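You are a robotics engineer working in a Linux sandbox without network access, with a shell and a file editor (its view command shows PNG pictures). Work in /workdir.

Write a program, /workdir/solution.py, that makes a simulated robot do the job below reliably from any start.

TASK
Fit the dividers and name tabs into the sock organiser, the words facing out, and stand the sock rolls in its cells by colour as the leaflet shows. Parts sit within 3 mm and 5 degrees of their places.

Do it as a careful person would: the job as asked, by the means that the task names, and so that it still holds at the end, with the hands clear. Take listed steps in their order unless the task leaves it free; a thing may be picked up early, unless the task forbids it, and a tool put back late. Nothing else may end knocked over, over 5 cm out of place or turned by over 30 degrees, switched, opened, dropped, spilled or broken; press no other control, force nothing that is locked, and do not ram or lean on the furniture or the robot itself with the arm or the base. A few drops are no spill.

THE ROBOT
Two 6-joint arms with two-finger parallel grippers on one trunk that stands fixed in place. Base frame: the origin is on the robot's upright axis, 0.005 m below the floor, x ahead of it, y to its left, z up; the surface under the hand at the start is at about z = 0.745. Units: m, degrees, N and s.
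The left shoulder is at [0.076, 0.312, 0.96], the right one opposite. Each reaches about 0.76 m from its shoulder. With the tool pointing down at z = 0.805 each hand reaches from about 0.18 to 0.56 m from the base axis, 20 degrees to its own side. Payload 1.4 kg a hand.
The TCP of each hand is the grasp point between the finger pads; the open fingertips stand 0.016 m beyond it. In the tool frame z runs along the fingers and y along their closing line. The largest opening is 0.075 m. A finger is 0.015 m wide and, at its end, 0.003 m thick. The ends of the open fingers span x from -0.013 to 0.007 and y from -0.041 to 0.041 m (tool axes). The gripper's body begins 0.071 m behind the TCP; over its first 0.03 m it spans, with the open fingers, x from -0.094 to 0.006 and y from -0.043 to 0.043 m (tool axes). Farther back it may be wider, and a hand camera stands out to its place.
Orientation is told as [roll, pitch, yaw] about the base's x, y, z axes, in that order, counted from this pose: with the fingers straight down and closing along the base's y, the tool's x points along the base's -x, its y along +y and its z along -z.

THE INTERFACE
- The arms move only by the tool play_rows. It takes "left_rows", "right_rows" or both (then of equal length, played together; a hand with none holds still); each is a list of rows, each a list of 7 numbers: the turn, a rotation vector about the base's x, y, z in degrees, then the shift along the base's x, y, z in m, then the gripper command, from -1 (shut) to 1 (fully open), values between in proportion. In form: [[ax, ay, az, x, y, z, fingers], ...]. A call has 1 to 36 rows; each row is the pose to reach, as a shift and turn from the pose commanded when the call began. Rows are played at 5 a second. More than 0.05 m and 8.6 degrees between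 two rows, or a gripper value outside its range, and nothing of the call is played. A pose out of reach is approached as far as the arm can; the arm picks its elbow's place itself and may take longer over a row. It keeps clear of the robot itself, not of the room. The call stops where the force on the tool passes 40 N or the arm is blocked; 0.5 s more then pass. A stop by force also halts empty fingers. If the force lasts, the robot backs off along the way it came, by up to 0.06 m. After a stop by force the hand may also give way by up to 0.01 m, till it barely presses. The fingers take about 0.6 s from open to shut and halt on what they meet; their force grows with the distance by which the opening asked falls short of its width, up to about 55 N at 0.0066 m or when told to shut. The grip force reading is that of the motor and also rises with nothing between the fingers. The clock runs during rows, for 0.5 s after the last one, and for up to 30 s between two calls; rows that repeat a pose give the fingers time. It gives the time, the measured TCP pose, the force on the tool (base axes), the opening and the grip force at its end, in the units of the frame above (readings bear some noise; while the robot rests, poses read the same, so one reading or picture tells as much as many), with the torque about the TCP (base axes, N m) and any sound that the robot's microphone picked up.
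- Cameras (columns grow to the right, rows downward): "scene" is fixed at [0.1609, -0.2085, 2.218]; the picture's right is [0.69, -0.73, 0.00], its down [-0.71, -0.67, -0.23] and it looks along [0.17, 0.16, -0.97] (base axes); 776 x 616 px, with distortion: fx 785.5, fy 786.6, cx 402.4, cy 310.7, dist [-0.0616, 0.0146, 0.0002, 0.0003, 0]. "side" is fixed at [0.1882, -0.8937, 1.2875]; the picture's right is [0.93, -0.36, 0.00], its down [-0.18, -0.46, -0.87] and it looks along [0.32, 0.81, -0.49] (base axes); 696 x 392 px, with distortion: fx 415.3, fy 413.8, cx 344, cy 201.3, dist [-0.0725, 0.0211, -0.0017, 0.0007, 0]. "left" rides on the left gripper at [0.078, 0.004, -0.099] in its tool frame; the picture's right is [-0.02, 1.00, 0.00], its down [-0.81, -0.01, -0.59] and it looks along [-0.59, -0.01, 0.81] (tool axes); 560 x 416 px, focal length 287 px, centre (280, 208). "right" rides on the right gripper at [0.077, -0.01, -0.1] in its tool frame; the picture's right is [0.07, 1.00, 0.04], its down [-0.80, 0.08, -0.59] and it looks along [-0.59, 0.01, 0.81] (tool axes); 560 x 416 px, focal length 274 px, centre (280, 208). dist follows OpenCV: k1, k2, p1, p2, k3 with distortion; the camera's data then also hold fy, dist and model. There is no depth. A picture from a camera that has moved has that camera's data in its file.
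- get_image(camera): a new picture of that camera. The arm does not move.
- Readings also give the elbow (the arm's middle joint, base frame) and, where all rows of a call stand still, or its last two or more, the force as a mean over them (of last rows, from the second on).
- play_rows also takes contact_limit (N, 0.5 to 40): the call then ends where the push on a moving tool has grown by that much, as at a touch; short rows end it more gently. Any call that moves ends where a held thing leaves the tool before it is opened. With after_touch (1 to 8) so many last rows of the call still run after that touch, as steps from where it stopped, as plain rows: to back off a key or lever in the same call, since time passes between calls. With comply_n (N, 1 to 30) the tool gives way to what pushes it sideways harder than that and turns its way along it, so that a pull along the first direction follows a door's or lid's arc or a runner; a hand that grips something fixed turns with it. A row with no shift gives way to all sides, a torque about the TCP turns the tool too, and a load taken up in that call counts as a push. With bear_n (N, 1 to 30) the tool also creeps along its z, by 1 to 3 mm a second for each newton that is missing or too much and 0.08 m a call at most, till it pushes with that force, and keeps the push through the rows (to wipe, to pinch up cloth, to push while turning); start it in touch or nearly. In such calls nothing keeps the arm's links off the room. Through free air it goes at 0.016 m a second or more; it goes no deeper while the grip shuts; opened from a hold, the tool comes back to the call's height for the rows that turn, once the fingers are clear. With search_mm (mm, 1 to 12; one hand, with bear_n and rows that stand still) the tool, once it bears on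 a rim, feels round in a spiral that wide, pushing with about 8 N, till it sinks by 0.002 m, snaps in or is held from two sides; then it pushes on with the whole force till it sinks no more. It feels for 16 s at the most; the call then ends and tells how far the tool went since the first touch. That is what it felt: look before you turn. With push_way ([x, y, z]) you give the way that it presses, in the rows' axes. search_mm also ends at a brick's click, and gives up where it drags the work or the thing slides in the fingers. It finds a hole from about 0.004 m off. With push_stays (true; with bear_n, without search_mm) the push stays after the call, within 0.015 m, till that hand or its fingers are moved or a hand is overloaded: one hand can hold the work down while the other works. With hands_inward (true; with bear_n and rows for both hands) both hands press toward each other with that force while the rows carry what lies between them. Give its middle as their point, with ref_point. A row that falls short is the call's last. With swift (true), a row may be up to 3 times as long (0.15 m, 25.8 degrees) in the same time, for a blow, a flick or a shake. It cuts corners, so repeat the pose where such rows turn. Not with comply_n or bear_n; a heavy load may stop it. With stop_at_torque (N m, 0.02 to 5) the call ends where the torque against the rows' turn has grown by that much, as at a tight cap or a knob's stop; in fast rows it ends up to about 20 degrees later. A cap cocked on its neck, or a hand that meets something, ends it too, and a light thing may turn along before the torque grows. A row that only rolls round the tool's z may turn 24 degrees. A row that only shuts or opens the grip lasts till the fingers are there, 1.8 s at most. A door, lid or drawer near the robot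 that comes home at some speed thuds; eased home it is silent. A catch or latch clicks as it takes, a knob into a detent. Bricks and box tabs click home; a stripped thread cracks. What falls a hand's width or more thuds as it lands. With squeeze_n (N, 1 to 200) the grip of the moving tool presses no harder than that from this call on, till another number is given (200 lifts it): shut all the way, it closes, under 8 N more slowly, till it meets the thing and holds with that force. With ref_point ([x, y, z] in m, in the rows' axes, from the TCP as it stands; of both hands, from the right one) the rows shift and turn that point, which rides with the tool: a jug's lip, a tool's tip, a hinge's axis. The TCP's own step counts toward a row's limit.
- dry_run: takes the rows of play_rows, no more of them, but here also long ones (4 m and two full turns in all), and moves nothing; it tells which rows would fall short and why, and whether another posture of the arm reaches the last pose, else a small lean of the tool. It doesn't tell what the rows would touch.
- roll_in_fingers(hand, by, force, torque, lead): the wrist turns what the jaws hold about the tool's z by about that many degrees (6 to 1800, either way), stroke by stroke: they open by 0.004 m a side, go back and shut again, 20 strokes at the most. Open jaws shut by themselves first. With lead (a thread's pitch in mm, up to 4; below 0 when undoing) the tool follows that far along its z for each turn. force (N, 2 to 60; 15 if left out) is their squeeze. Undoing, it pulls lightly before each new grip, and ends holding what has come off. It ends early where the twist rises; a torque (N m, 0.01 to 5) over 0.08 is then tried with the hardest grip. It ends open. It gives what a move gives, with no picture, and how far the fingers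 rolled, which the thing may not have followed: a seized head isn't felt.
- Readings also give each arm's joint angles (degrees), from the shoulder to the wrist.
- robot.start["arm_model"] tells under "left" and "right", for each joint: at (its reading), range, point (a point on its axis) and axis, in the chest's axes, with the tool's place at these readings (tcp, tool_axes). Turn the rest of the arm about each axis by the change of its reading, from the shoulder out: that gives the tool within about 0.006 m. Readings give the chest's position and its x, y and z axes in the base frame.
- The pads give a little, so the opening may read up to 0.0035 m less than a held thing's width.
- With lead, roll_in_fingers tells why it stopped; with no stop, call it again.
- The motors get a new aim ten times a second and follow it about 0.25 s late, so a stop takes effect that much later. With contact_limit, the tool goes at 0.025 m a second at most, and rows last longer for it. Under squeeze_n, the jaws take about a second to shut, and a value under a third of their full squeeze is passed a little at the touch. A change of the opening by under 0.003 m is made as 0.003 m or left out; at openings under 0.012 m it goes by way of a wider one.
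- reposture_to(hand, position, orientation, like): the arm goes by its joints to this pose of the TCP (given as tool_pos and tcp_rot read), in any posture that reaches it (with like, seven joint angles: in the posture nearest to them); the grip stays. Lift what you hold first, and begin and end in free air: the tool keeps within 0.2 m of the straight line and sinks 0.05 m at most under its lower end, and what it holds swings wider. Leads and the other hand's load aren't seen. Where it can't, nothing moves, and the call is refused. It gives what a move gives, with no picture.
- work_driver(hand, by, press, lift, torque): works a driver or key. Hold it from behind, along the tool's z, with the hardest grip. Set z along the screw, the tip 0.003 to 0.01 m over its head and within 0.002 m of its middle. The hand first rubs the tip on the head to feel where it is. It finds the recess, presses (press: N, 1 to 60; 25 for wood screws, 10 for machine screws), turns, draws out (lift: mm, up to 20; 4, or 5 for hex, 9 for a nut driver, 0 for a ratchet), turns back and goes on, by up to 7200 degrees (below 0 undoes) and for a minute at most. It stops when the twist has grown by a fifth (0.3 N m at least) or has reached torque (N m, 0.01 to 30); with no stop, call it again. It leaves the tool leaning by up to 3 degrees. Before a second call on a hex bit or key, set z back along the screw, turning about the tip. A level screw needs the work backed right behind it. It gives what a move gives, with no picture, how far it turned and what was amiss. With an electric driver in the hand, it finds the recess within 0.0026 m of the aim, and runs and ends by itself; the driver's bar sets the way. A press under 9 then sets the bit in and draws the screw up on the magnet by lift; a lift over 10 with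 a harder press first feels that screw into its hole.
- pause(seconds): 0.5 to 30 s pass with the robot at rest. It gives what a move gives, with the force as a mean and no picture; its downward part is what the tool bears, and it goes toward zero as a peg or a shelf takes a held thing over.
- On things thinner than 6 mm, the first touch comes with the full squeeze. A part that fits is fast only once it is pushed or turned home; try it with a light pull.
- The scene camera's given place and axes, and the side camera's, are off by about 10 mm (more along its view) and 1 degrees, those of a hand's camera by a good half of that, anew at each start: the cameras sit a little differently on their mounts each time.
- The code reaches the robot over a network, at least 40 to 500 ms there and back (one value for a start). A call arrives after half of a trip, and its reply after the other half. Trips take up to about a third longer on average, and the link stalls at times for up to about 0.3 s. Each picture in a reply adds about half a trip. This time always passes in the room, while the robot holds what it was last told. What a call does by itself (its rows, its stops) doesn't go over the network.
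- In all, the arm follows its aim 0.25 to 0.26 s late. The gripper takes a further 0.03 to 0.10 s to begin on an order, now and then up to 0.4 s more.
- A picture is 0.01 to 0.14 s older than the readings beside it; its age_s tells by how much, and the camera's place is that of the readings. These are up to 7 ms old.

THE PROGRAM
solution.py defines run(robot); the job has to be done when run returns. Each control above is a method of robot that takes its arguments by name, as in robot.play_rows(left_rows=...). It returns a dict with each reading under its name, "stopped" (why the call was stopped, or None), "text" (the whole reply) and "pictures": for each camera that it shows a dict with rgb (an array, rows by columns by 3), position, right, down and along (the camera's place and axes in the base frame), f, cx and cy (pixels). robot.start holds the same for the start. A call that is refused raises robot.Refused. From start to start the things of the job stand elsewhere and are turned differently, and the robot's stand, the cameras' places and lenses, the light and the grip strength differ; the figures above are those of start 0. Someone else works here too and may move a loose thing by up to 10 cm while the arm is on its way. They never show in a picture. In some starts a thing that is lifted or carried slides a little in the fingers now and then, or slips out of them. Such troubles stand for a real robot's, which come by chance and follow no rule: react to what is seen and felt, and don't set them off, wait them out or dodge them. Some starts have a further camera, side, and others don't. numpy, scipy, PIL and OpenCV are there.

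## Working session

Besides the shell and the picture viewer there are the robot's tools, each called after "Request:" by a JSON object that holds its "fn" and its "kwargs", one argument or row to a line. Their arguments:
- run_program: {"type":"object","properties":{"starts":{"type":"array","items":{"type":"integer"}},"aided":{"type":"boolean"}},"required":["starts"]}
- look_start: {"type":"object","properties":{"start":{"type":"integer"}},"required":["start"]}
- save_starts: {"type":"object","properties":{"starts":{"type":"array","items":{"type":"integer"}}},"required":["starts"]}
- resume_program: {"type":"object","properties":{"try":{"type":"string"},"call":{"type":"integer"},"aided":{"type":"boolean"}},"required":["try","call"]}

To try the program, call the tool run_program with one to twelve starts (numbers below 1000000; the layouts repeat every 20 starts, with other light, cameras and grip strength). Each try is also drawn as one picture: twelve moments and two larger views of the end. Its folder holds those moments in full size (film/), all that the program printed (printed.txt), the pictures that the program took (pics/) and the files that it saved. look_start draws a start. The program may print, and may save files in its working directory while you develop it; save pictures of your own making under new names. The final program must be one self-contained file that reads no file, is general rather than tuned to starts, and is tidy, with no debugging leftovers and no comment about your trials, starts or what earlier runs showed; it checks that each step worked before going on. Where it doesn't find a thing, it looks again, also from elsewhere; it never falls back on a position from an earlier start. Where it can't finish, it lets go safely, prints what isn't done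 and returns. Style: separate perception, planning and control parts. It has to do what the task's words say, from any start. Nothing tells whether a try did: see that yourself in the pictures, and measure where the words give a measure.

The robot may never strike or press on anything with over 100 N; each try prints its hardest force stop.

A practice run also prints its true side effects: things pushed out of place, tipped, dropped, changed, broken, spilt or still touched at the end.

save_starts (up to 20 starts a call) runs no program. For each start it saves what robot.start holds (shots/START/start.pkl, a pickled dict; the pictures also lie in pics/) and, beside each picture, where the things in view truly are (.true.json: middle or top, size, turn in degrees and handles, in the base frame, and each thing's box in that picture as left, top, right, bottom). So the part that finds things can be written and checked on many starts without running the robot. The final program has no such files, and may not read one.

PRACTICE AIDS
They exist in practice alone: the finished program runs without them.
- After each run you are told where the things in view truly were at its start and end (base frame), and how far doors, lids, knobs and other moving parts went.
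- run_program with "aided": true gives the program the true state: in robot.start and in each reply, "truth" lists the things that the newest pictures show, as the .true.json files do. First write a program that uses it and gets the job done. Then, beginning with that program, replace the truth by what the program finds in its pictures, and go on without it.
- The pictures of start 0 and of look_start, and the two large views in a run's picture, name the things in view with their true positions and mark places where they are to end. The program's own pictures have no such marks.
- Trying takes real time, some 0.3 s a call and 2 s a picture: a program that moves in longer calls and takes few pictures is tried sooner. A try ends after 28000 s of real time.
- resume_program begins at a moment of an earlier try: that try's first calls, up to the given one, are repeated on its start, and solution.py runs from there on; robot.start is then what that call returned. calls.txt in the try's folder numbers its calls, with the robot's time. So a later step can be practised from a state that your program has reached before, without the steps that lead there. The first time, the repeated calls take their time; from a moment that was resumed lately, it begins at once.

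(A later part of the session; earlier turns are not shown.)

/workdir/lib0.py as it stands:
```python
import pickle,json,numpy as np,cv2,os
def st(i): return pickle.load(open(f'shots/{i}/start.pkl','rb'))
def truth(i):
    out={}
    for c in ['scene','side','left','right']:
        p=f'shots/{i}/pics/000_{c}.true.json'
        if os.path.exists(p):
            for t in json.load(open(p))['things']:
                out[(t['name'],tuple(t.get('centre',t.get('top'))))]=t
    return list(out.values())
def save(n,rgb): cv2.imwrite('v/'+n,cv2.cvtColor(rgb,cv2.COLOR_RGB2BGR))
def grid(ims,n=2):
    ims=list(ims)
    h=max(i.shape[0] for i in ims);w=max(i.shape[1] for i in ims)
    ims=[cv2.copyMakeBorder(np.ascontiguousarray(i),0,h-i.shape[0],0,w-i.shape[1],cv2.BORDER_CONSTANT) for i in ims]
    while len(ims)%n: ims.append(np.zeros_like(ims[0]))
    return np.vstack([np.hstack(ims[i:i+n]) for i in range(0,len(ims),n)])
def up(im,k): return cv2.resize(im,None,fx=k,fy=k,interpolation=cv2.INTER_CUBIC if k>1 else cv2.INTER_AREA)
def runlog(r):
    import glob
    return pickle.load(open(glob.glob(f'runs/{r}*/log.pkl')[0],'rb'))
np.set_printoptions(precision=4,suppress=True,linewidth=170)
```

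View /workdir/v/a.png

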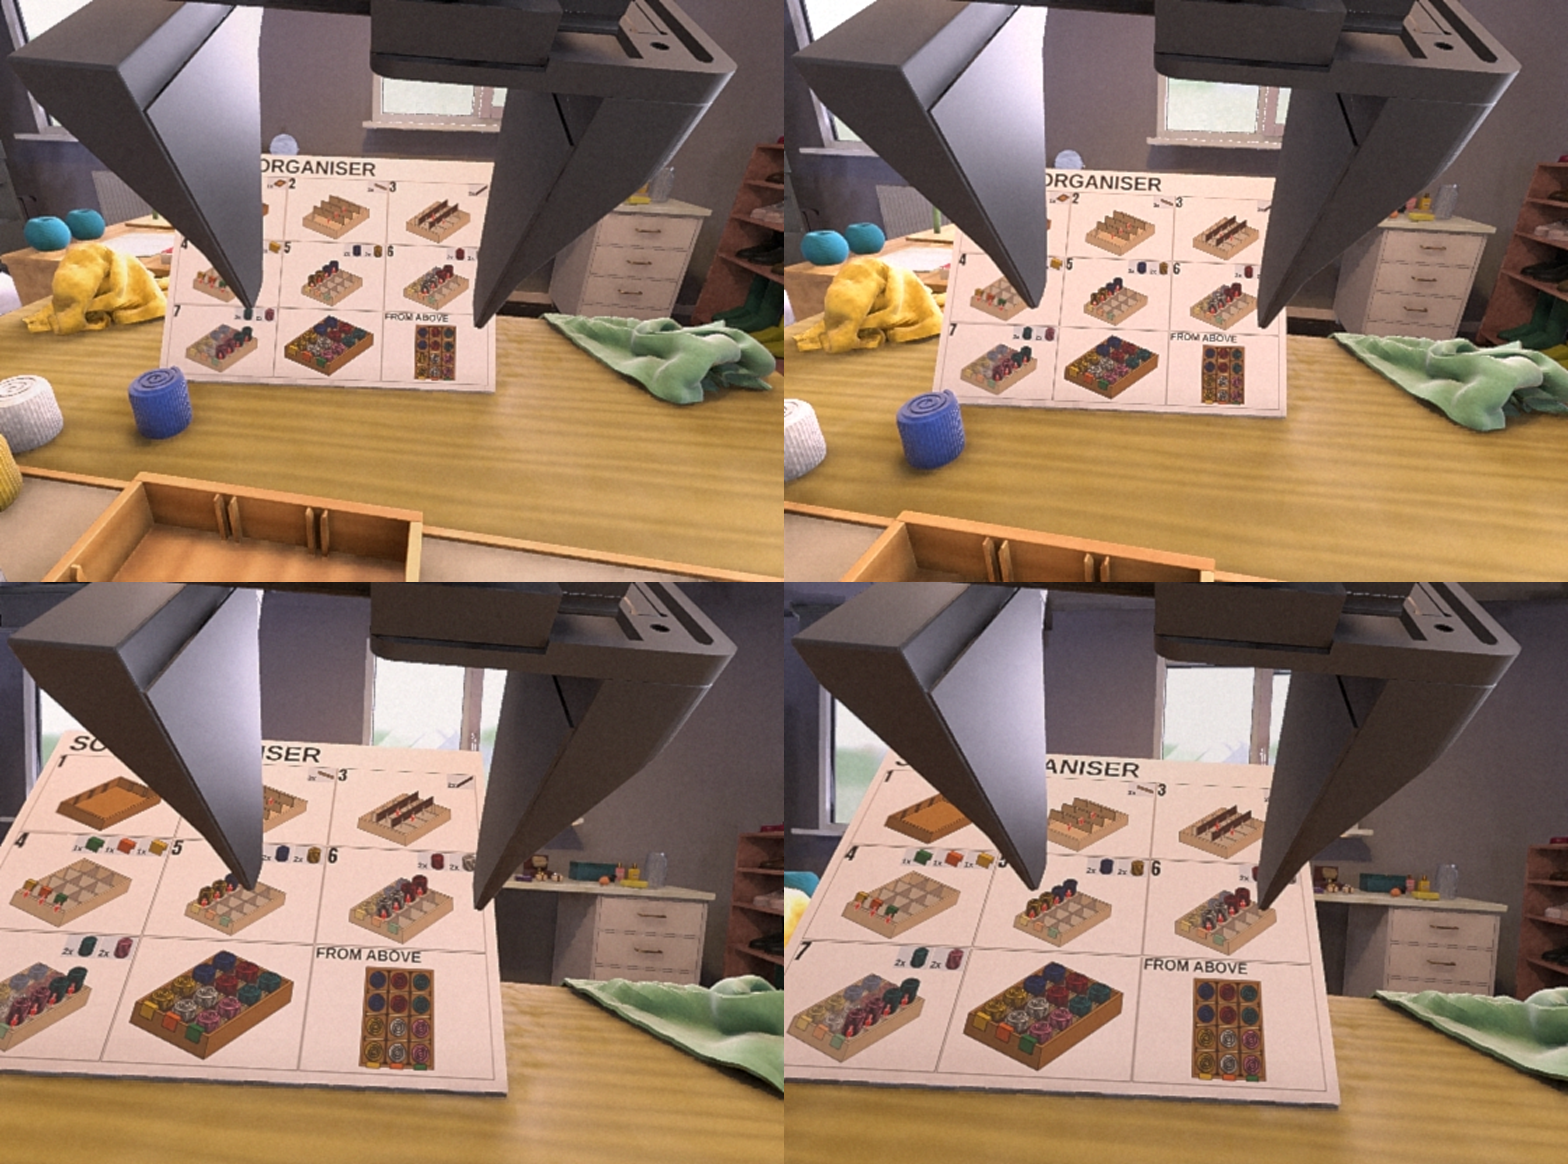

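View /workdir/v/b.png

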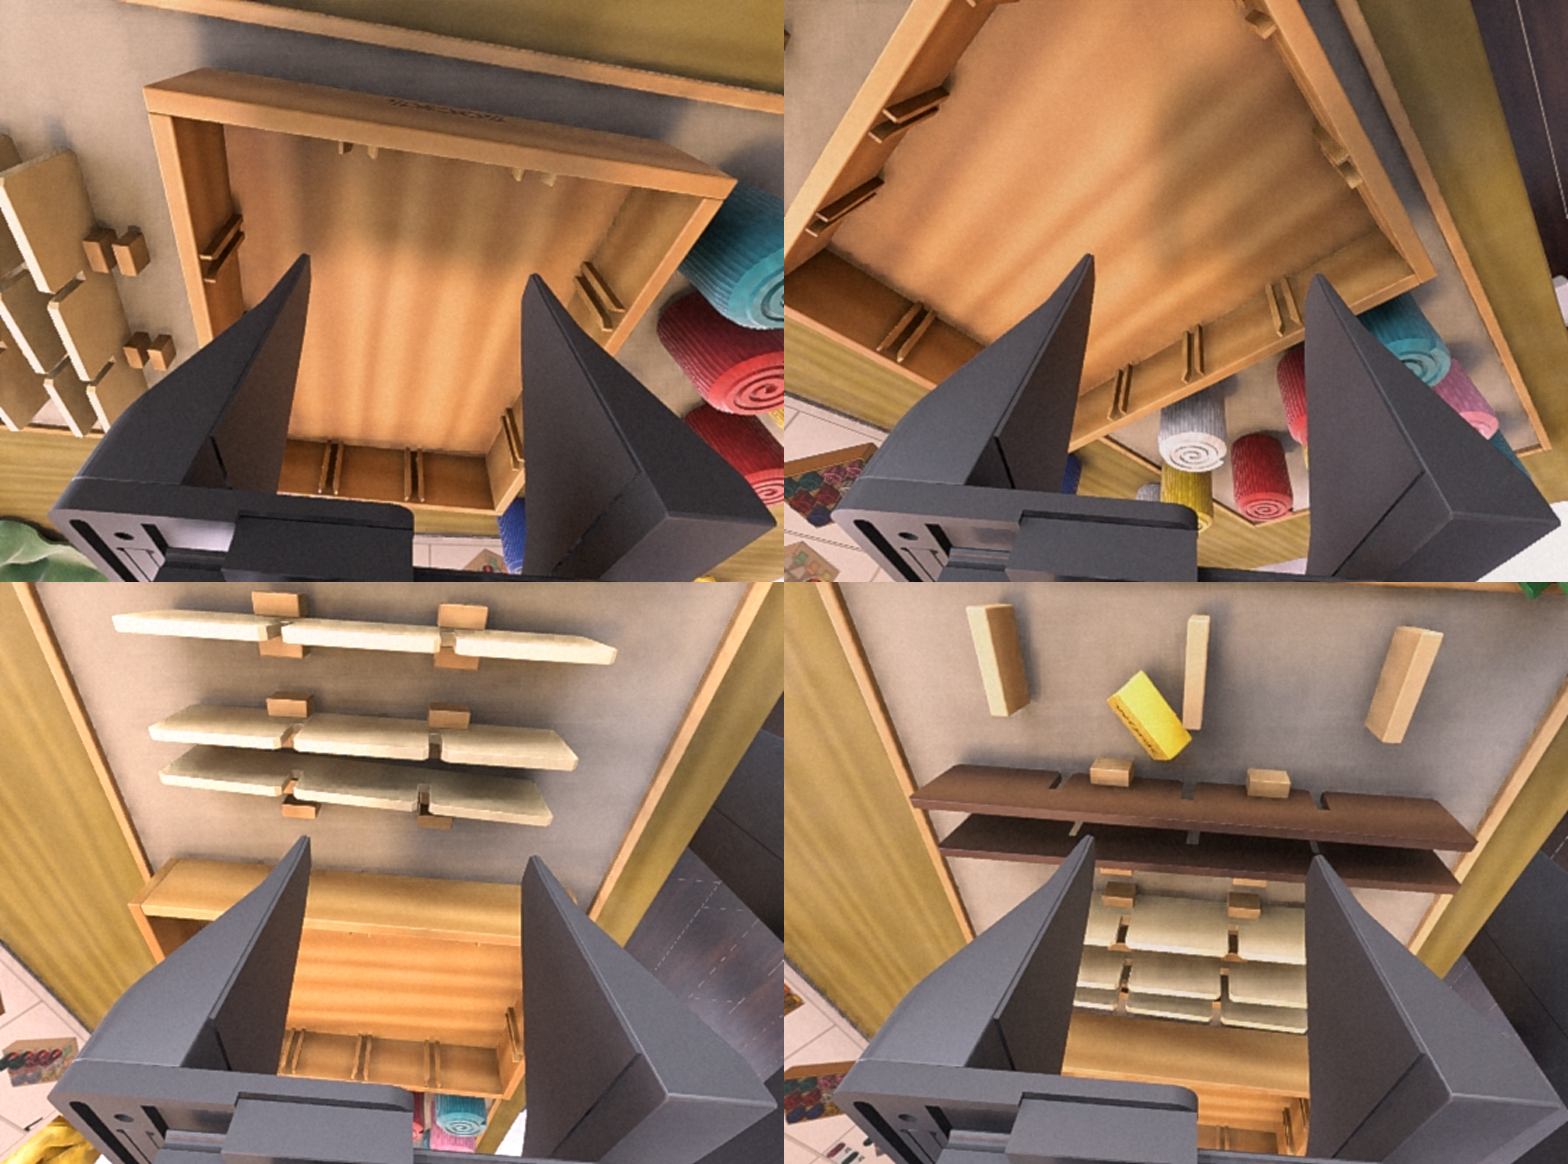

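View /workdir/v/c.png

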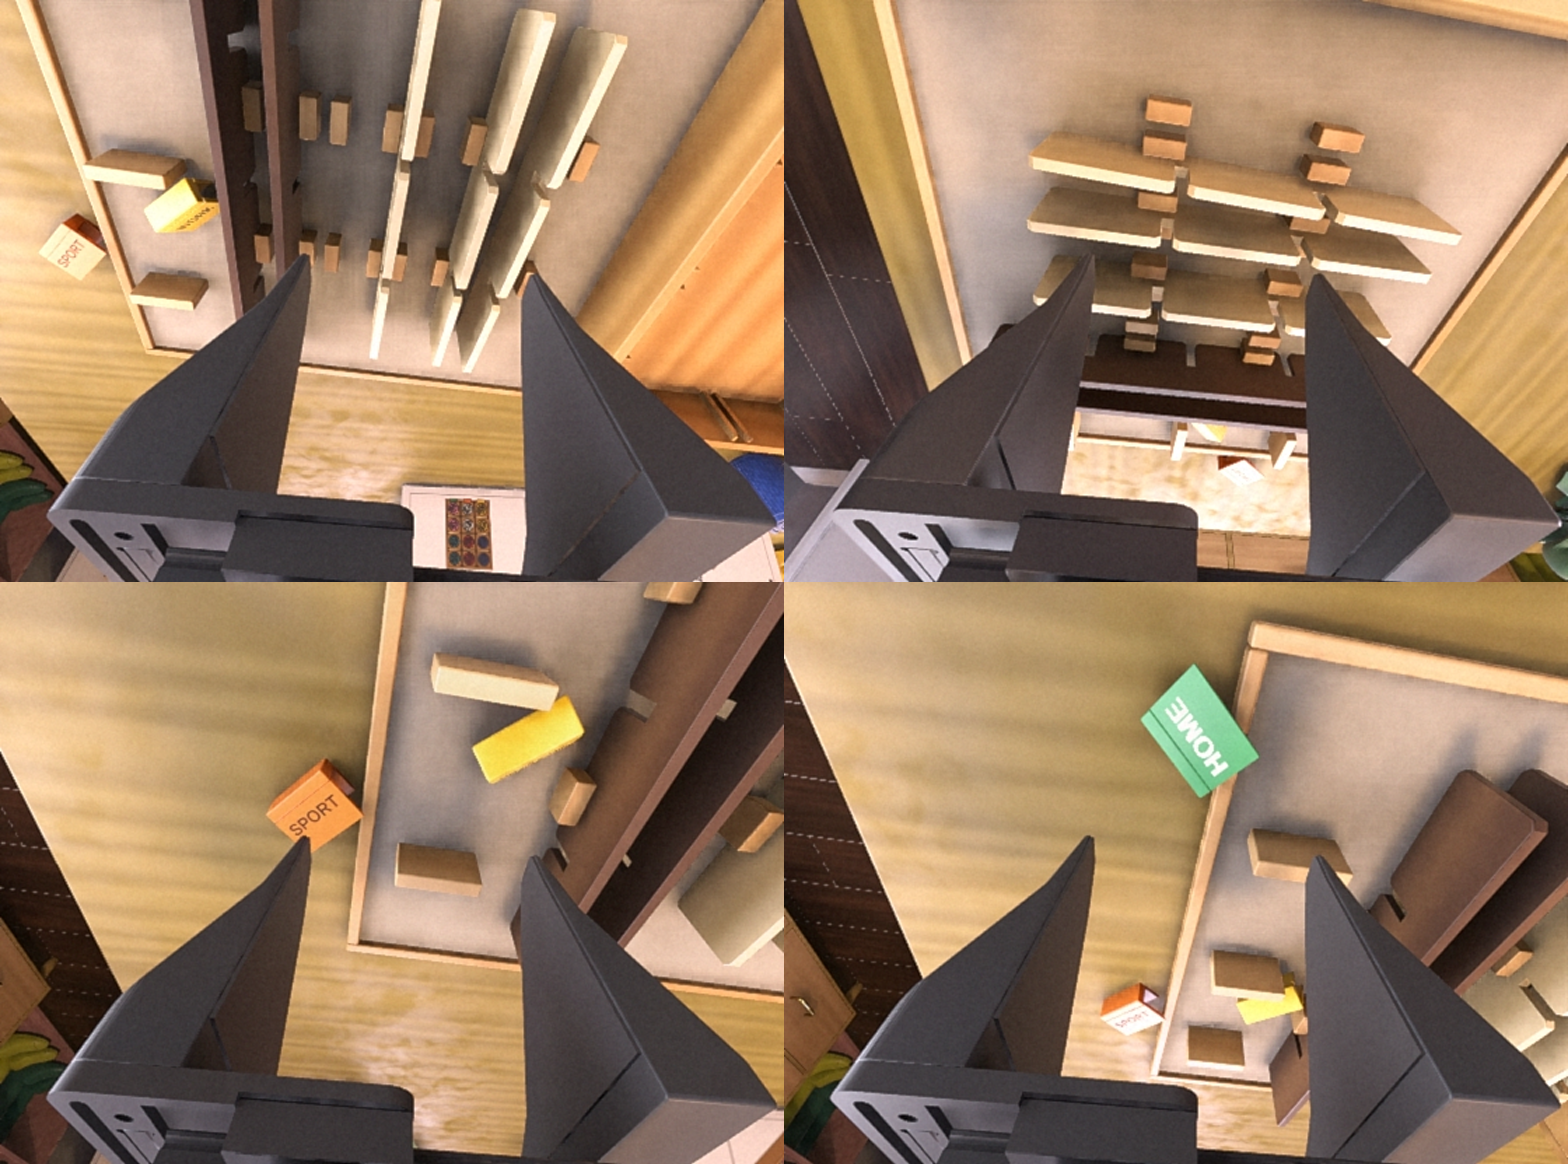

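```bash
cd /workdir; cat >> lib0.py <<'E'
def camR(p):
    from scipy.spatial.transform import Rotation as Rot
    return Rot.from_matrix(np.array([p['right'],p['down'],p['along']]).T).as_matrix()
def proj(p,X):
    c=(np.asarray(X,float)-p['position'])@camR(p); x=c[...,0]/c[...,2]; y=c[...,1]/c[...,2]
    if 'dist' in p:
        k1,k2,p1,p2,k3=p['dist']; r=x*x+y*y; d=1+k1*r+k2*r*r
        x,y=x*d+2*p1*x*y+p2*(r+2*x*x),y*d+p1*(r+2*y*y)+2*p2*x*y
    return np.stack([p['f']*x+p['cx'],p.get('fy',p['f'])*y+p['cy']],-1)
def org(i):
    t=[t for t in truth(i) if t['name']=='sock organiser'][0]
    a=np.radians(t['yaw']+90); R=np.array([[np.cos(a),-np.sin(a),0],[np.sin(a),np.cos(a),0],[0,0,1]])
    return np.array([*t['centre'][:2],t['foot_top_z'][0]]),R
E
python3 -c "
from lib0 import *
L={n:r['pictures'][c]['rgb'] for n,c,r,_ in runlog('003')}
a=up(L['leaf3'][::-1,::-1][110:370,0:370],4)
save('a.png',a)
ims=[]
for i in range(20):
    p=st(i)['pictures']['scene'];o,R=org(i)
    X,Y=np.meshgrid(np.arange(0.72,0.22,-0.0016),np.arange(0.3,-0.3,-0.0016),indexing='ij')
    uv=proj(p,np.stack([X,Y,0*X+0.02],-1)+o).astype(np.float32)
    ims.append(cv2.remap(p['rgb'],uv[...,0],uv[...,1],cv2.INTER_CUBIC))
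save('b.png',grid(ims,4))
"
```

```text
(no output)
```

View /workdir/v/a.png

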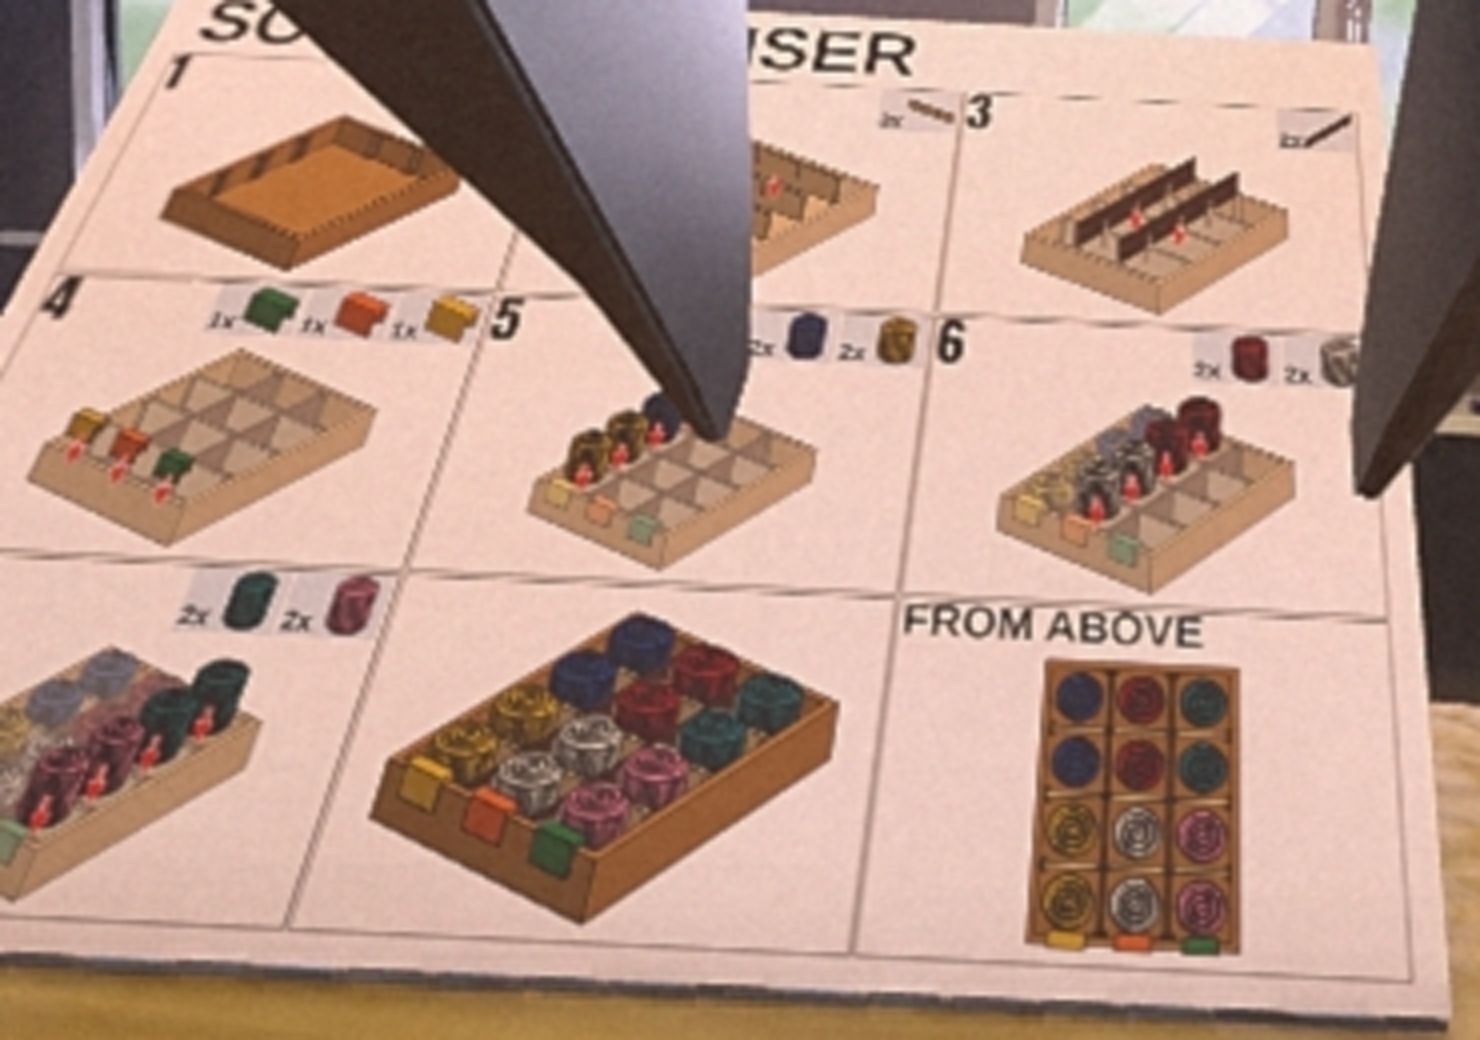

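View /workdir/v/b.png

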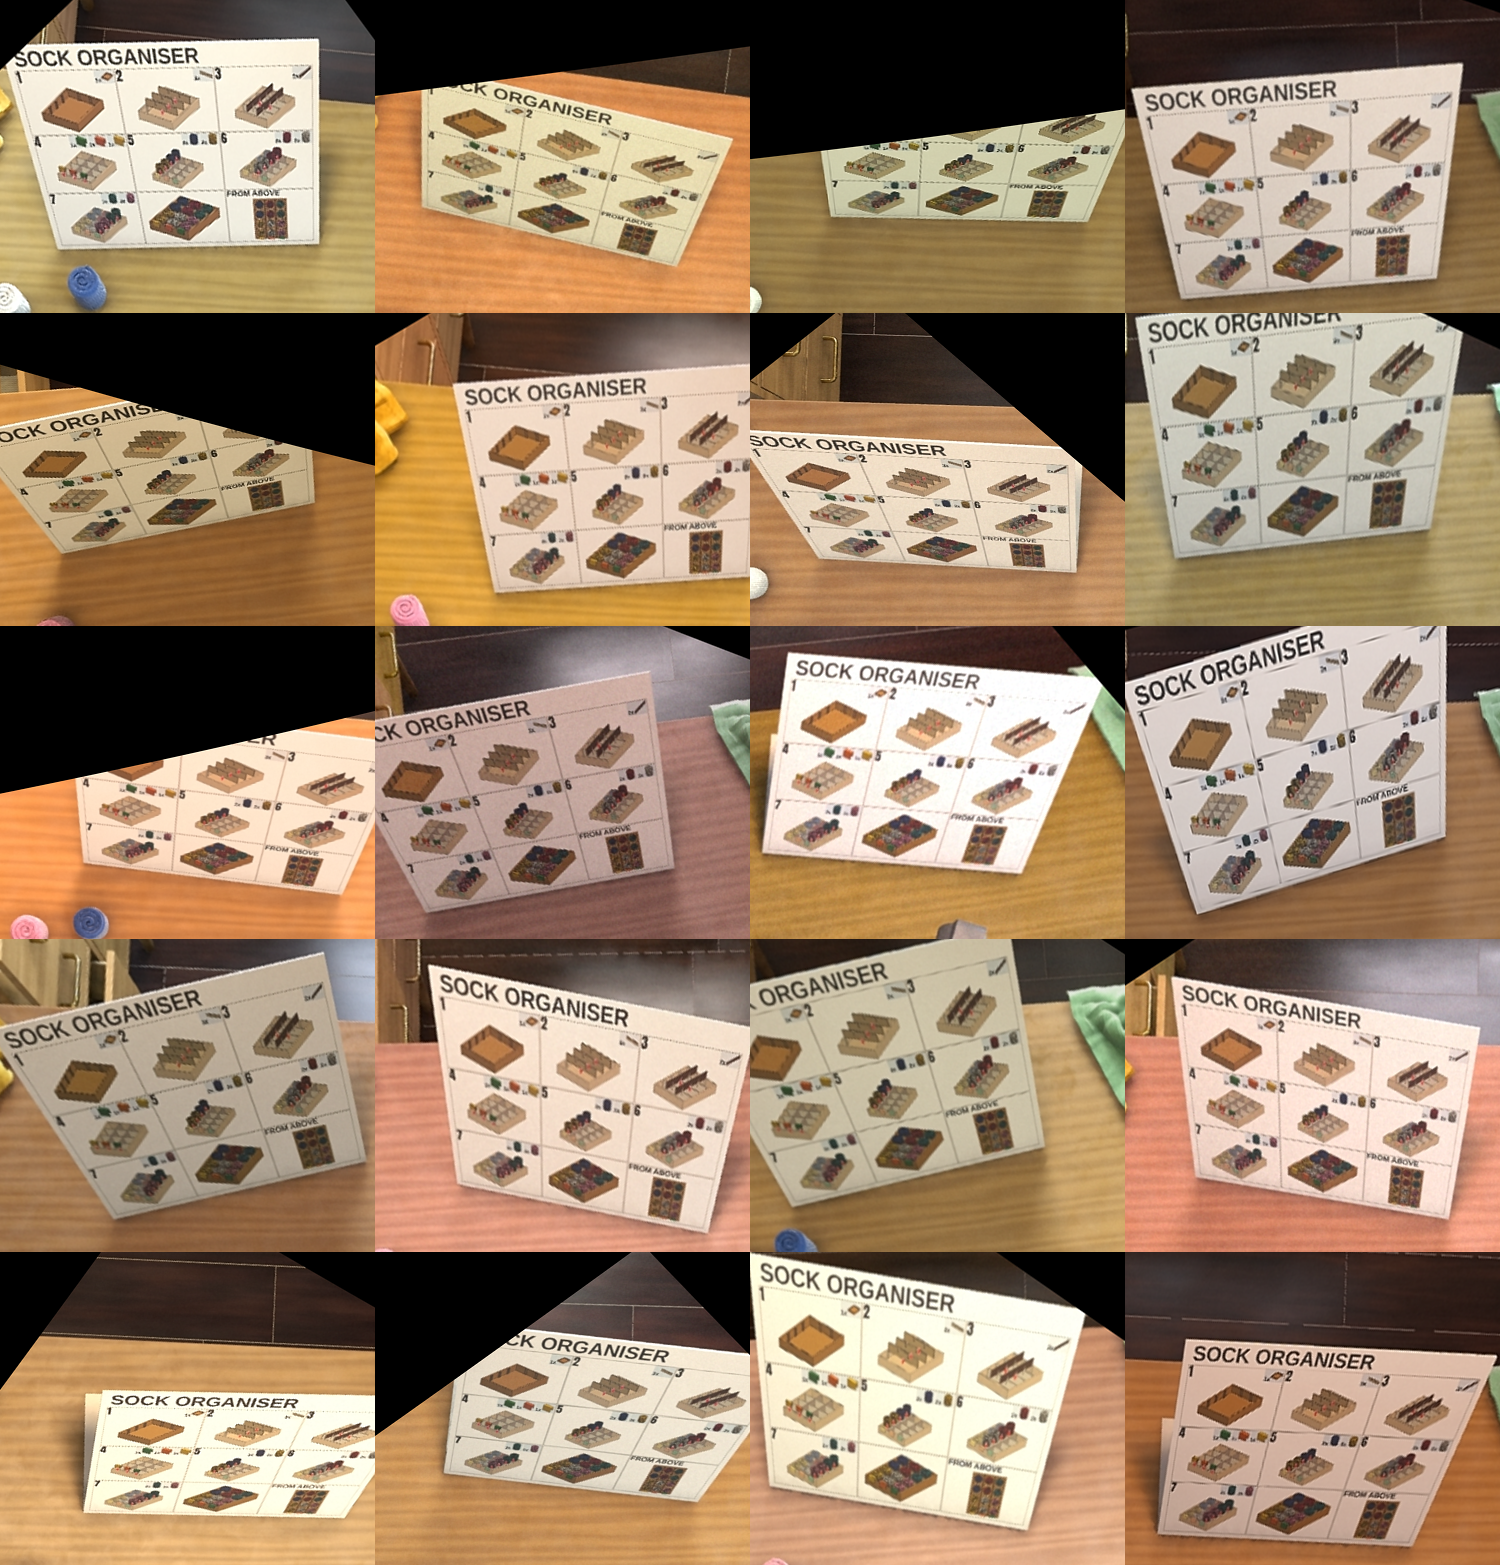

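```bash
cd /workdir; mkdir -p src
cat > src/a_geom.py <<'E'
import itertools
from dataclasses import dataclass, field

import cv2
import numpy as np
from scipy import ndimage
from scipy.optimize import linear_sum_assignment
from scipy.spatial import ConvexHull
from scipy.spatial.transform import Rotation

# =============================================================================
# Geometry: poses are 4 x 4 matrices, lengths are metres, angles are radians
# =============================================================================

MM = 0.001
DEG = np.pi / 180
X, Y, Z = np.eye(3)
TOOL_DOWN = np.diag([-1.0, 1.0, -1.0])


def rot(vector):
    """Rotation matrix (or matrices) of a rotation vector."""
    return Rotation.from_rotvec(vector).as_matrix()


def rotvec(matrix):
    return Rotation.from_matrix(matrix).as_rotvec()


def unit(v):
    return v / np.maximum(np.linalg.norm(v, axis=-1, keepdims=True), 1e-12)


def pose(position=(0, 0, 0), rotation=None):
    rotation = np.eye(3) if rotation is None else np.asarray(rotation)
    position = np.asarray(position, float)
    out = np.zeros(np.broadcast_shapes(position.shape[:-1], rotation.shape[:-2]) + (4, 4))
    out[..., :3, :3], out[..., :3, 3], out[..., 3, 3] = rotation, position, 1
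    return out


def inv(t):
    back = np.swapaxes(t[..., :3, :3], -1, -2)
    return pose(-(back @ t[..., :3, 3:])[..., 0], back)


def apply(t, points):
    return np.asarray(points) @ t[:3, :3].T + t[:3, 3]


def shifted(t, by):
    return pose(t[..., :3, 3] + by, t[..., :3, :3])


def nudged(t, step):
    """The pose after a small shift and turn, both in its own axes."""
    return t @ pose(step[..., :3], rot(step[..., 3:]))


def between(a, b):
    """The step that nudges pose a to pose b."""
    d = inv(a) @ b
    return np.concatenate([d[..., :3, 3], rotvec(d[..., :3, :3])], axis=-1)


def gap(a, b):
    """Distance and angle between two poses."""
    d = between(a, b)
    return np.linalg.norm(d[..., :3], axis=-1), np.linalg.norm(d[..., 3:], axis=-1)


def blend(a, b, fractions):
    """Poses on the straight way from a to b."""
    return nudged(a, np.asarray(fractions, float)[..., None] * between(a, b))


def heading(t):
    return np.arctan2(t[..., 1, 0], t[..., 0, 0])


def level(x, y, z, yaw):
    return pose((x, y, z), rot(Z * yaw))


E
cat > src/b_kin.py <<'E'
class Kinematics:
    """One arm's chain. Its joints are counted: swing, shoulder, elbow, wrist pitch, wrist lean, roll."""

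    READ = [0, 1, 3, 4, 5, 6]
    SQUARE = np.radians([0, 0, 90, 90, 90, 0])
    AXES = np.array([Z, Y, Y, Y, X, Z])

    def __init__(self, start, side):
        model = start["arm_model"][side]
        chest = pose(start["chest position"], np.array(start["chest axes"]).T)
        points, axes = np.array(model["point"])[self.READ], unit(np.array(model["axis"])[self.READ])
        moved, joints, signs = chest, [], []
        for point, axis, nominal, turn in zip(points, axes, self.AXES, self.SQUARE - np.radians(model["at"])[self.READ]):
            joints.append(apply(moved, point))
            signs.append(np.sign(moved[:3, :3] @ axis @ nominal))
            moved = moved @ pose(point, rot(axis * turn)) @ pose(-point)
        self.signs = np.array(signs)
        self.limits = np.sort((np.radians(model["range"])[self.READ] - self.SQUARE[:, None]) * self.signs[:, None])
        joints = np.array(joints + [apply(moved, model["tcp"])])
        joints[:, 1] = joints[0, 1]
        joints[4, 0], joints[5, 2] = joints[5, 0], joints[4, 2]
        self.foot = joints[0]
        self.links = np.diff(joints, axis=0)

    def from_reading(self, degrees):
        return (np.radians(degrees)[self.READ] - self.SQUARE) * self.signs

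    def frames(self, q):
        """The frame after each joint, then the tool's; q may be a stack of joint vectors."""
        q = np.asarray(q)
        out, t = [], pose(self.foot)
        for j in range(6):
            t = t @ pose(rotation=rot(q[..., j, None] * self.AXES[j]))
            out.append(t)
            t = t @ pose(self.links[j])
        return out + [t @ pose(rotation=TOOL_DOWN)]

    def forward(self, q):
        return self.frames(q)[-1]

    def inverse(self, tool):
        """Elbow-up joints for tool poses, and the room (radians) left to the nearest limit or to full stretch."""
        turn = tool[..., :3, :3] @ TOOL_DOWN
        wrist = tool[..., :3, 3] - turn @ self.links[5] - self.foot
        swing = np.arctan2(wrist[..., 1], wrist[..., 0])
        m = rot(-swing[..., None] * Z) @ turn
        pitch = np.arctan2(m[..., 0, 2], m[..., 2, 2])
        lean = -np.arcsin(np.clip(m[..., 1, 2], -1, 1))
        roll = np.arctan2(m[..., 1, 0], m[..., 1, 1])
        first, upper, fore, drop = (link[2] + 1j * link[0] for link in self.links[:4])
        span = wrist[..., 2] + 1j * np.hypot(wrist[..., 0], wrist[..., 1]) - first - drop * np.exp(1j * pitch)
        cosine = (abs(span) ** 2 - abs(upper) ** 2 - abs(fore) ** 2) / (2 * abs(upper) * abs(fore))
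        bend = np.arccos(np.clip(cosine, -1, 1))
        elbow = bend - np.angle(fore / upper)
        shoulder = np.angle(span / (upper + fore * np.exp(1j * elbow)))
        q = np.stack([swing, shoulder, elbow, pitch - shoulder - elbow, lean, roll], axis=-1)
        room = np.minimum(q - self.limits[:, 0], self.limits[:, 1] - q).min(axis=-1)
        return q, np.minimum(room, np.where(cosine > 1, 1 - cosine, bend / 4))


E
cat > ex2.py <<'E'
import pickle
class A:
    def __init__(s,robot,side,log):
        s.r=robot;s.side=side;s.k=Kinematics(robot.start,side);s.last=robot.start;s.cmd=s.read();s.grip=1.;s.log=log
    def read(s): return pose(s.last[s.side+'_tool_pos'],Rotation.from_euler('xyz',s.last[s.side+'_tcp_rot'],degrees=True).as_matrix()@TOOL_DOWN)
    def play(s,Ts,**kw):
        for i in range(0,len(Ts),36):
            rows=[[*np.degrees(rotvec(T[:3,:3]@s.cmd[:3,:3].T)).tolist(),*(T[:3,3]-s.cmd[:3,3]).tolist(),s.grip] for T in Ts[i:i+36]]
            s.last=s.r.play_rows(**{s.side+'_rows':rows},**kw); s.cmd=Ts[i:i+36][-1]
            s.log.append(('move',s.side,s.cmd,{k:v for k,v in s.last.items() if k not in('pictures','truth')}))
            if s.last['stopped']: print(s.last['stopped'])
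    def path(s,T):
        q0,_=s.k.inverse(s.cmd);q1,_=s.k.inverse(T)
        for n in range(1,200):
            Ts=s.k.forward(q0+np.linspace(0,1,n+1)[:,None]*(q1-q0)); d,a=gap(Ts[:-1],Ts[1:])
            if d.max()<0.03 and a.max()<7*DEG: return Ts[1:]
    def shot(s,cam=None):
        cam=cam or s.side
        r=s.r.get_image(camera=cam); s.log.append(('pic',cam,r['pictures'][cam],{k:v for k,v in s.last.items() if k not in('pictures','truth')}))
def run(robot):
    log=[('start',None,None,robot.start)]
    rng=np.random.default_rng(int(robot.start['left_tool_pos'][0]*1e4))
    o=np.array([t for t in robot.start['truth'] if t['name']=='sock organiser'][0]['centre'])
    arms={s:A(robot,s,log) for s in('left','right')}
    park={s:pose((0.2,sg*0.52,0.98),rot(Z*sg*50*DEG)@TOOL_DOWN) for s,sg in(('left',1),('right',-1))}
    for s,a in arms.items(): a.play(a.path(park[s]))
    a.shot('scene')
    for s,a in arms.items():
        n=0
        while n<22:
            R=rot(np.r_[rng.normal(size=2)*0.35,0])@rot(Z*rng.uniform(-2.5,2.5))@TOOL_DOWN
            aim=o+np.r_[rng.uniform(-.06,.06,2),0]+(Y*(-0.22 if s=='right' else 0.1) if n>=16 else 0)
            c=aim-R@unit(np.array([-0.38,0,0.92]))*rng.uniform(0.18,0.34)
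            T=pose(c-R@[0.078,0,-0.1],R)
            if a.k.inverse(T)[1]<6*DEG or R[2,2]>-0.7: continue
            Ts=a.path(T)
            if Ts[:,2,3].min()<o[2]+0.085 or a.k.inverse(Ts)[1].min()<2*DEG: continue
            a.grip=[1.,1.,0.,-1.][n%4]
            a.play(np.concatenate([Ts,Ts[-1:],Ts[-1:]])); a.shot(); n+=1
            if n in(3,9) and 'side' in robot.start['pictures']: a.shot('side'); a.shot('scene')
            if n==5:
                for d in [X,X,X,X,-X,-X,-X,-X,Y,Y,Y,Y,-Y,-Y,-Y,-Y,Z,Z,Z,Z,-Z,-Z,-Z,-Z]:
                    a.play(shifted(a.cmd,d*0.0015)[None])
        a.play(a.path(shifted(a.cmd,Z*0.0)));a.play(a.path(park[s]))
    pickle.dump(log,open('log.pkl','wb'))
E
cat src/a_geom.py src/b_kin.py ex2.py > solution.py; python3 -c "
from lib0 import *
from solution import *
d=st(3)
for s in('left','right'):
    k=Kinematics(d,s);print(k.foot,k.links,np.degrees(k.limits).ravel())
    q=k.from_reading(d[s+'_joint angles']);T=k.forward(q);print(T[:3,3],d[s+'_tool_pos'],np.degrees(q),np.degrees(k.inverse(T)[0]))
    q=np.random.uniform(-.5,.5,(3,6))+[0,.5,0,-.8,0,0];print(k.inverse(k.forward(q))[0]-q)
    sg=1 if s=='left' else -1
    print(k.inverse(pose((0.2,sg*0.52,0.98),rot(Z*sg*50*DEG)@TOOL_DOWN)))
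"
```

```text
[0.0601 0.3    0.9191] [[ 0.02    0.      0.0409]
 [-0.0001  0.      0.264 ]
 [ 0.245   0.      0.06  ]
 [ 0.      0.     -0.074 ]
 [ 0.      0.      0.    ]
 [-0.044   0.     -0.1662]] [-173.  148.  -88.  118.  -88.   85. -178.   -2.  -88.   88. -118.  118.]
[0.2255 0.5005 0.9805] [0.226, 0.5002, 0.9808] [ 43.3   3.1  11.3 -15.2   0.8 -43.3] [ 43.3   3.1  11.3 -15.2   0.8 -43.3]
[[ 0. -0. -0.  0.  0. -0.]
 [ 0.  0.  0. -0.  0.  0.]
 [ 0. -0.  0. -0. -0. -0.]]
(array([ 0.9854,  0.1221,  0.1251, -0.2472, -0.    , -0.1127]), np.float64(0.21227611249839973))
[ 0.0601 -0.3     0.9191] [[ 0.02    0.      0.0409]
 [-0.      0.      0.264 ]
 [ 0.2451  0.      0.06  ]
 [ 0.      0.     -0.074 ]
 [ 0.      0.      0.    ]
 [-0.044   0.     -0.1664]] [-148.  173.  -88.  118.  -88.   85. -178.   -2.  -88.   88. -118.  118.]
[ 0.2891 -0.4186  0.9966] [0.2889, -0.4182, 0.9968] [-23.1   5.6   5.  -10.6  -0.7  23. ] [-23.1   5.6   5.  -10.6  -0.7  23. ]
[[ 0. -0.  0.  0.  0. -0.]
 [ 0.  0. -0. -0.  0.  0.]
 [-0. -0.  0.  0.  0. -0.]]
(array([-0.9854,  0.122 ,  0.125 , -0.247 , -0.    ,  0.1127]), np.float64(0.2120827314085365))
```

Request:
{"fn": "run_program", "kwargs": {
  "starts": [1,4,7,11],
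  "aided": true
}}

```text
start 1: the program ran to its end; ended at 267 s after 151 calls; force stops 0; side effects: none; picture: runs/004_start1/film.png
truly, at the start (base frame, m): sock organiser middle [0.362, -0.066, 0.762], turned -97.0 degrees; short divider middle [0.344, -0.23, 0.758], turned 173.0 degrees; short divider middle [0.36, -0.254, 0.758], turned 172.0 degrees; short divider middle [0.334, -0.313, 0.758], turned 173.0 degrees; long divider middle [0.329, -0.355, 0.758], turned 173.0 degrees; long divider middle [0.324, -0.397, 0.758], turned 173.0 degrees; yellow name tab middle [0.318, -0.453, 0.754], turned -97.0 degrees; orange name tab middle [0.402, -0.463, 0.754], turned -97.0 degrees; green name tab middle [0.253, -0.441, 0.745], turned 83.0 degrees; yellow sock roll middle [0.448, 0.253, 0.767], turned 136.0 degrees; yellow sock roll middle [0.261, 0.101, 0.767], turned -90.0 degrees; blue sock roll middle [0.491, 0.096, 0.767], turned 176.0 degrees; blue sock roll middle [0.345, 0.133, 0.767], turned -32.0 degrees; white sock roll middle [0.414, 0.096, 0.767], turned -124.0 degrees; white sock roll middle [0.599, 0.298, 0.761], turned 32.0 degrees; red sock roll middle [0.351, 0.197, 0.767], turned 34.0 degrees
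truly, at the end (base frame, m): sock organiser middle [0.362, -0.066, 0.762], turned -97.0 degrees; short divider middle [0.344, -0.23, 0.758], turned 173.0 degrees; short divider middle [0.36, -0.254, 0.758], turned 172.0 degrees; short divider middle [0.334, -0.313, 0.758], turned 173.0 degrees; long divider middle [0.329, -0.355, 0.758], turned 173.0 degrees; long divider middle [0.324, -0.397, 0.758], turned 173.0 degrees; yellow name tab middle [0.318, -0.453, 0.754], turned -97.0 degrees; orange name tab middle [0.402, -0.463, 0.754], turned -97.0 degrees; green name tab middle [0.253, -0.441, 0.745], turned 83.0 degrees; yellow sock roll middle [0.448, 0.253, 0.767], turned 136.0 degrees; yellow sock roll middle [0.261, 0.101, 0.767], turned -90.0 degrees; blue sock roll middle [0.491, 0.096, 0.767], turned 176.0 degrees; blue sock roll middle [0.345, 0.133, 0.767], turned -32.0 degrees; white sock roll middle [0.414, 0.096, 0.767], turned -124.0 degrees; white sock roll middle [0.599, 0.298, 0.761], turned 32.0 degrees; red sock roll middle [0.351, 0.197, 0.767], turned 34.0 degrees

start 4: the program ran to its end; ended at 259 s after 151 calls; force stops 0; side effects: none; picture: runs/004_start4/film.png
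truly, at the start (base frame, m): sock organiser middle [0.4, 0.093, 0.779], turned -85.0 degrees; short divider middle [0.414, -0.072, 0.775], turned -176.0 degrees; short divider middle [0.418, -0.113, 0.775], turned -175.0 degrees; short divider middle [0.422, -0.155, 0.775], turned -175.0 degrees; long divider middle [0.425, -0.197, 0.775], turned -175.0 degrees; long divider middle [0.429, -0.239, 0.775], turned -175.0 degrees; yellow name tab middle [0.434, -0.296, 0.771], turned -85.0 degrees; orange name tab middle [0.518, -0.288, 0.771], turned -85.0 degrees; green name tab middle [0.349, -0.303, 0.771], turned -85.0 degrees; yellow sock roll middle [0.263, 0.338, 0.784], turned 170.0 degrees; yellow sock roll middle [0.339, 0.433, 0.784], turned -159.0 degrees; blue sock roll middle [0.496, 0.422, 0.784], turned 99.0 degrees; blue sock roll middle [0.35, 0.329, 0.784], turned -102.0 degrees; white sock roll middle [0.266, 0.231, 0.784], turned -93.0 degrees; white sock roll middle [0.408, 0.369, 0.784], turned -143.0 degrees; red sock roll middle [0.269, 0.427, 0.784], turned 106.0 degrees
truly, at the end (base frame, m): sock organiser middle [0.4, 0.093, 0.779], turned -85.0 degrees; short divider middle [0.414, -0.072, 0.775], turned -176.0 degrees; short divider middle [0.418, -0.113, 0.775], turned -175.0 degrees; short divider middle [0.422, -0.155, 0.775], turned -175.0 degrees; long divider middle [0.425, -0.197, 0.775], turned -175.0 degrees; long divider middle [0.429, -0.239, 0.775], turned -175.0 degrees; yellow name tab middle [0.434, -0.296, 0.771], turned -85.0 degrees; orange name tab middle [0.518, -0.288, 0.771], turned -85.0 degrees; green name tab middle [0.349, -0.303, 0.771], turned -85.0 degrees; yellow sock roll middle [0.263, 0.338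, 0.784], turned 170.0 degrees; yellow sock roll middle [0.339, 0.433, 0.784], turned -159.0 degrees; blue sock roll middle [0.496, 0.422, 0.784], turned 99.0 degrees; blue sock roll middle [0.35, 0.329, 0.784], turned -102.0 degrees; white sock roll middle [0.266, 0.231, 0.784], turned -93.0 degrees; white sock roll middle [0.408, 0.369, 0.784], turned -143.0 degrees; red sock roll middle [0.269, 0.427, 0.784], turned 106.0 degrees

start 7: the program ran to its end; ended at 239 s after 151 calls; force stops 0; side effects: none; picture: runs/004_start7/film.png
truly, at the start (base frame, m): sock organiser middle [0.454, 0.019, 0.768], turned -90.0 degrees; short divider middle [0.454, -0.146, 0.764], turned 180.0 degrees; short divider middle [0.453, -0.188, 0.764], turned 180.0 degrees; short divider middle [0.453, -0.23, 0.764], turned 180.0 degrees; long divider middle [0.453, -0.272, 0.764], turned 180.0 degrees; long divider middle [0.453, -0.314, 0.764], turned -180.0 degrees; yellow name tab middle [0.453, -0.371, 0.76], turned -90.0 degrees; orange name tab middle [0.559, -0.336, 0.749], turned -13.0 degrees; green name tab middle [0.393, -0.423, 0.749], turned -37.0 degrees; yellow sock roll middle [0.343, 0.168, 0.773], turned 87.0 degrees; yellow sock roll middle [0.331, 0.279, 0.773], turned 177.0 degrees; blue sock roll middle [0.347, 0.343, 0.773], turned -118.0 degrees; blue sock roll middle [0.574, 0.363, 0.773], turned 140.0 degrees; white sock roll middle [0.504, 0.195, 0.773], turned -16.0 degrees; white sock roll middle [0.395, 0.272, 0.773], turned -116.0 degrees; red sock roll middle [0.483, 0.377, 0.773], turned 37.0 degrees
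truly, at the end (base frame, m): sock organiser middle [0.454, 0.019, 0.768], turned -90.0 degrees; short divider middle [0.454, -0.146, 0.764], turned 180.0 degrees; short divider middle [0.453, -0.188, 0.764], turned 180.0 degrees; short divider middle [0.453, -0.23, 0.764], turned 180.0 degrees; long divider middle [0.453, -0.272, 0.764], turned 180.0 degrees; long divider middle [0.453, -0.314, 0.764], turned -180.0 degrees; yellow name tab middle [0.453, -0.371, 0.76], turned -90.0 degrees; orange name tab middle [0.559, -0.336, 0.749], turned -13.0 degrees; green name tab middle [0.393, -0.423, 0.749], turned -37.0 degrees; yellow sock roll middle [0.343, 0.168, 0.773], turned 87.0 degrees; yellow sock roll middle [0.331, 0.279, 0.773], turned 177.0 degrees; blue sock roll middle [0.347, 0.343, 0.773], turned -118.0 degrees; blue sock roll middle [0.574, 0.363, 0.773], turned 140.0 degrees; white sock roll middle [0.504, 0.195, 0.773], turned -16.0 degrees; white sock roll middle [0.395, 0.272, 0.773], turned -116.0 degrees; red sock roll middle [0.483, 0.377, 0.773], turned 37.0 degrees

start 11: the program ran to its end; ended at 269 s after 151 calls; force stops 0; side effects: none; picture: runs/004_start11/film.png
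truly, at the start (base frame, m): sock organiser middle [0.522, 0.022, 0.765], turned -88.0 degrees; short divider middle [0.527, -0.143, 0.761], turned -178.0 degrees; short divider middle [0.528, -0.185, 0.761], turned -178.0 degrees; short divider middle [0.518, -0.243, 0.761], turned -179.0 degrees; long divider middle [0.531, -0.269, 0.761], turned -178.0 degrees; long divider middle [0.532, -0.311, 0.761], turned -179.0 degrees; yellow name tab middle [0.475, -0.467, 0.74], turned 146.0 degrees; orange name tab middle [0.619, -0.365, 0.757], turned -88.0 degrees; green name tab middle [0.389, -0.399, 0.751], turned 180.0 degrees; yellow sock roll middle [0.479, 0.269, 0.77], turned -109.0 degrees; yellow sock roll middle [0.457, 0.186, 0.77], turned 94.0 degrees; blue sock roll middle [0.566, 0.349, 0.77], turned -97.0 degrees; blue sock roll middle [0.392, 0.18, 0.77], turned -20.0 degrees; white sock roll middle [0.549, 0.268, 0.77], turned 135.0 degrees; white sock roll middle [0.706, 0.409, 0.764], turned -129.0 degrees; red sock roll middle [0.639, 0.212, 0.77], turned 104.0 degrees
truly, at the end (base frame, m): sock organiser middle [0.522, 0.022, 0.765], turned -88.0 degrees; short divider middle [0.527, -0.143, 0.761], turned -178.0 degrees; short divider middle [0.528, -0.185, 0.761], turned -178.0 degrees; short divider middle [0.518, -0.243, 0.761], turned -179.0 degrees; long divider middle [0.531, -0.269, 0.761], turned -178.0 degrees; long divider middle [0.532, -0.311, 0.761], turned -179.0 degrees; yellow name tab middle [0.475, -0.467, 0.74], turned 146.0 degrees; orange name tab middle [0.619, -0.365, 0.757], turned -88.0 degrees; green name tab middle [0.389, -0.399, 0.751], turned 180.0 degrees; yellow sock roll middle [0.479, 0.269, 0.77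], turned -109.0 degrees; yellow sock roll middle [0.457, 0.186, 0.77], turned 94.0 degrees; blue sock roll middle [0.566, 0.349, 0.77], turned -97.0 degrees; blue sock roll middle [0.392, 0.18, 0.77], turned -20.0 degrees; white sock roll middle [0.549, 0.268, 0.77], turned 135.0 degrees; white sock roll middle [0.706, 0.409, 0.764], turned -129.0 degrees; red sock roll middle [0.639, 0.212, 0.77], turned 104.0 degrees
```

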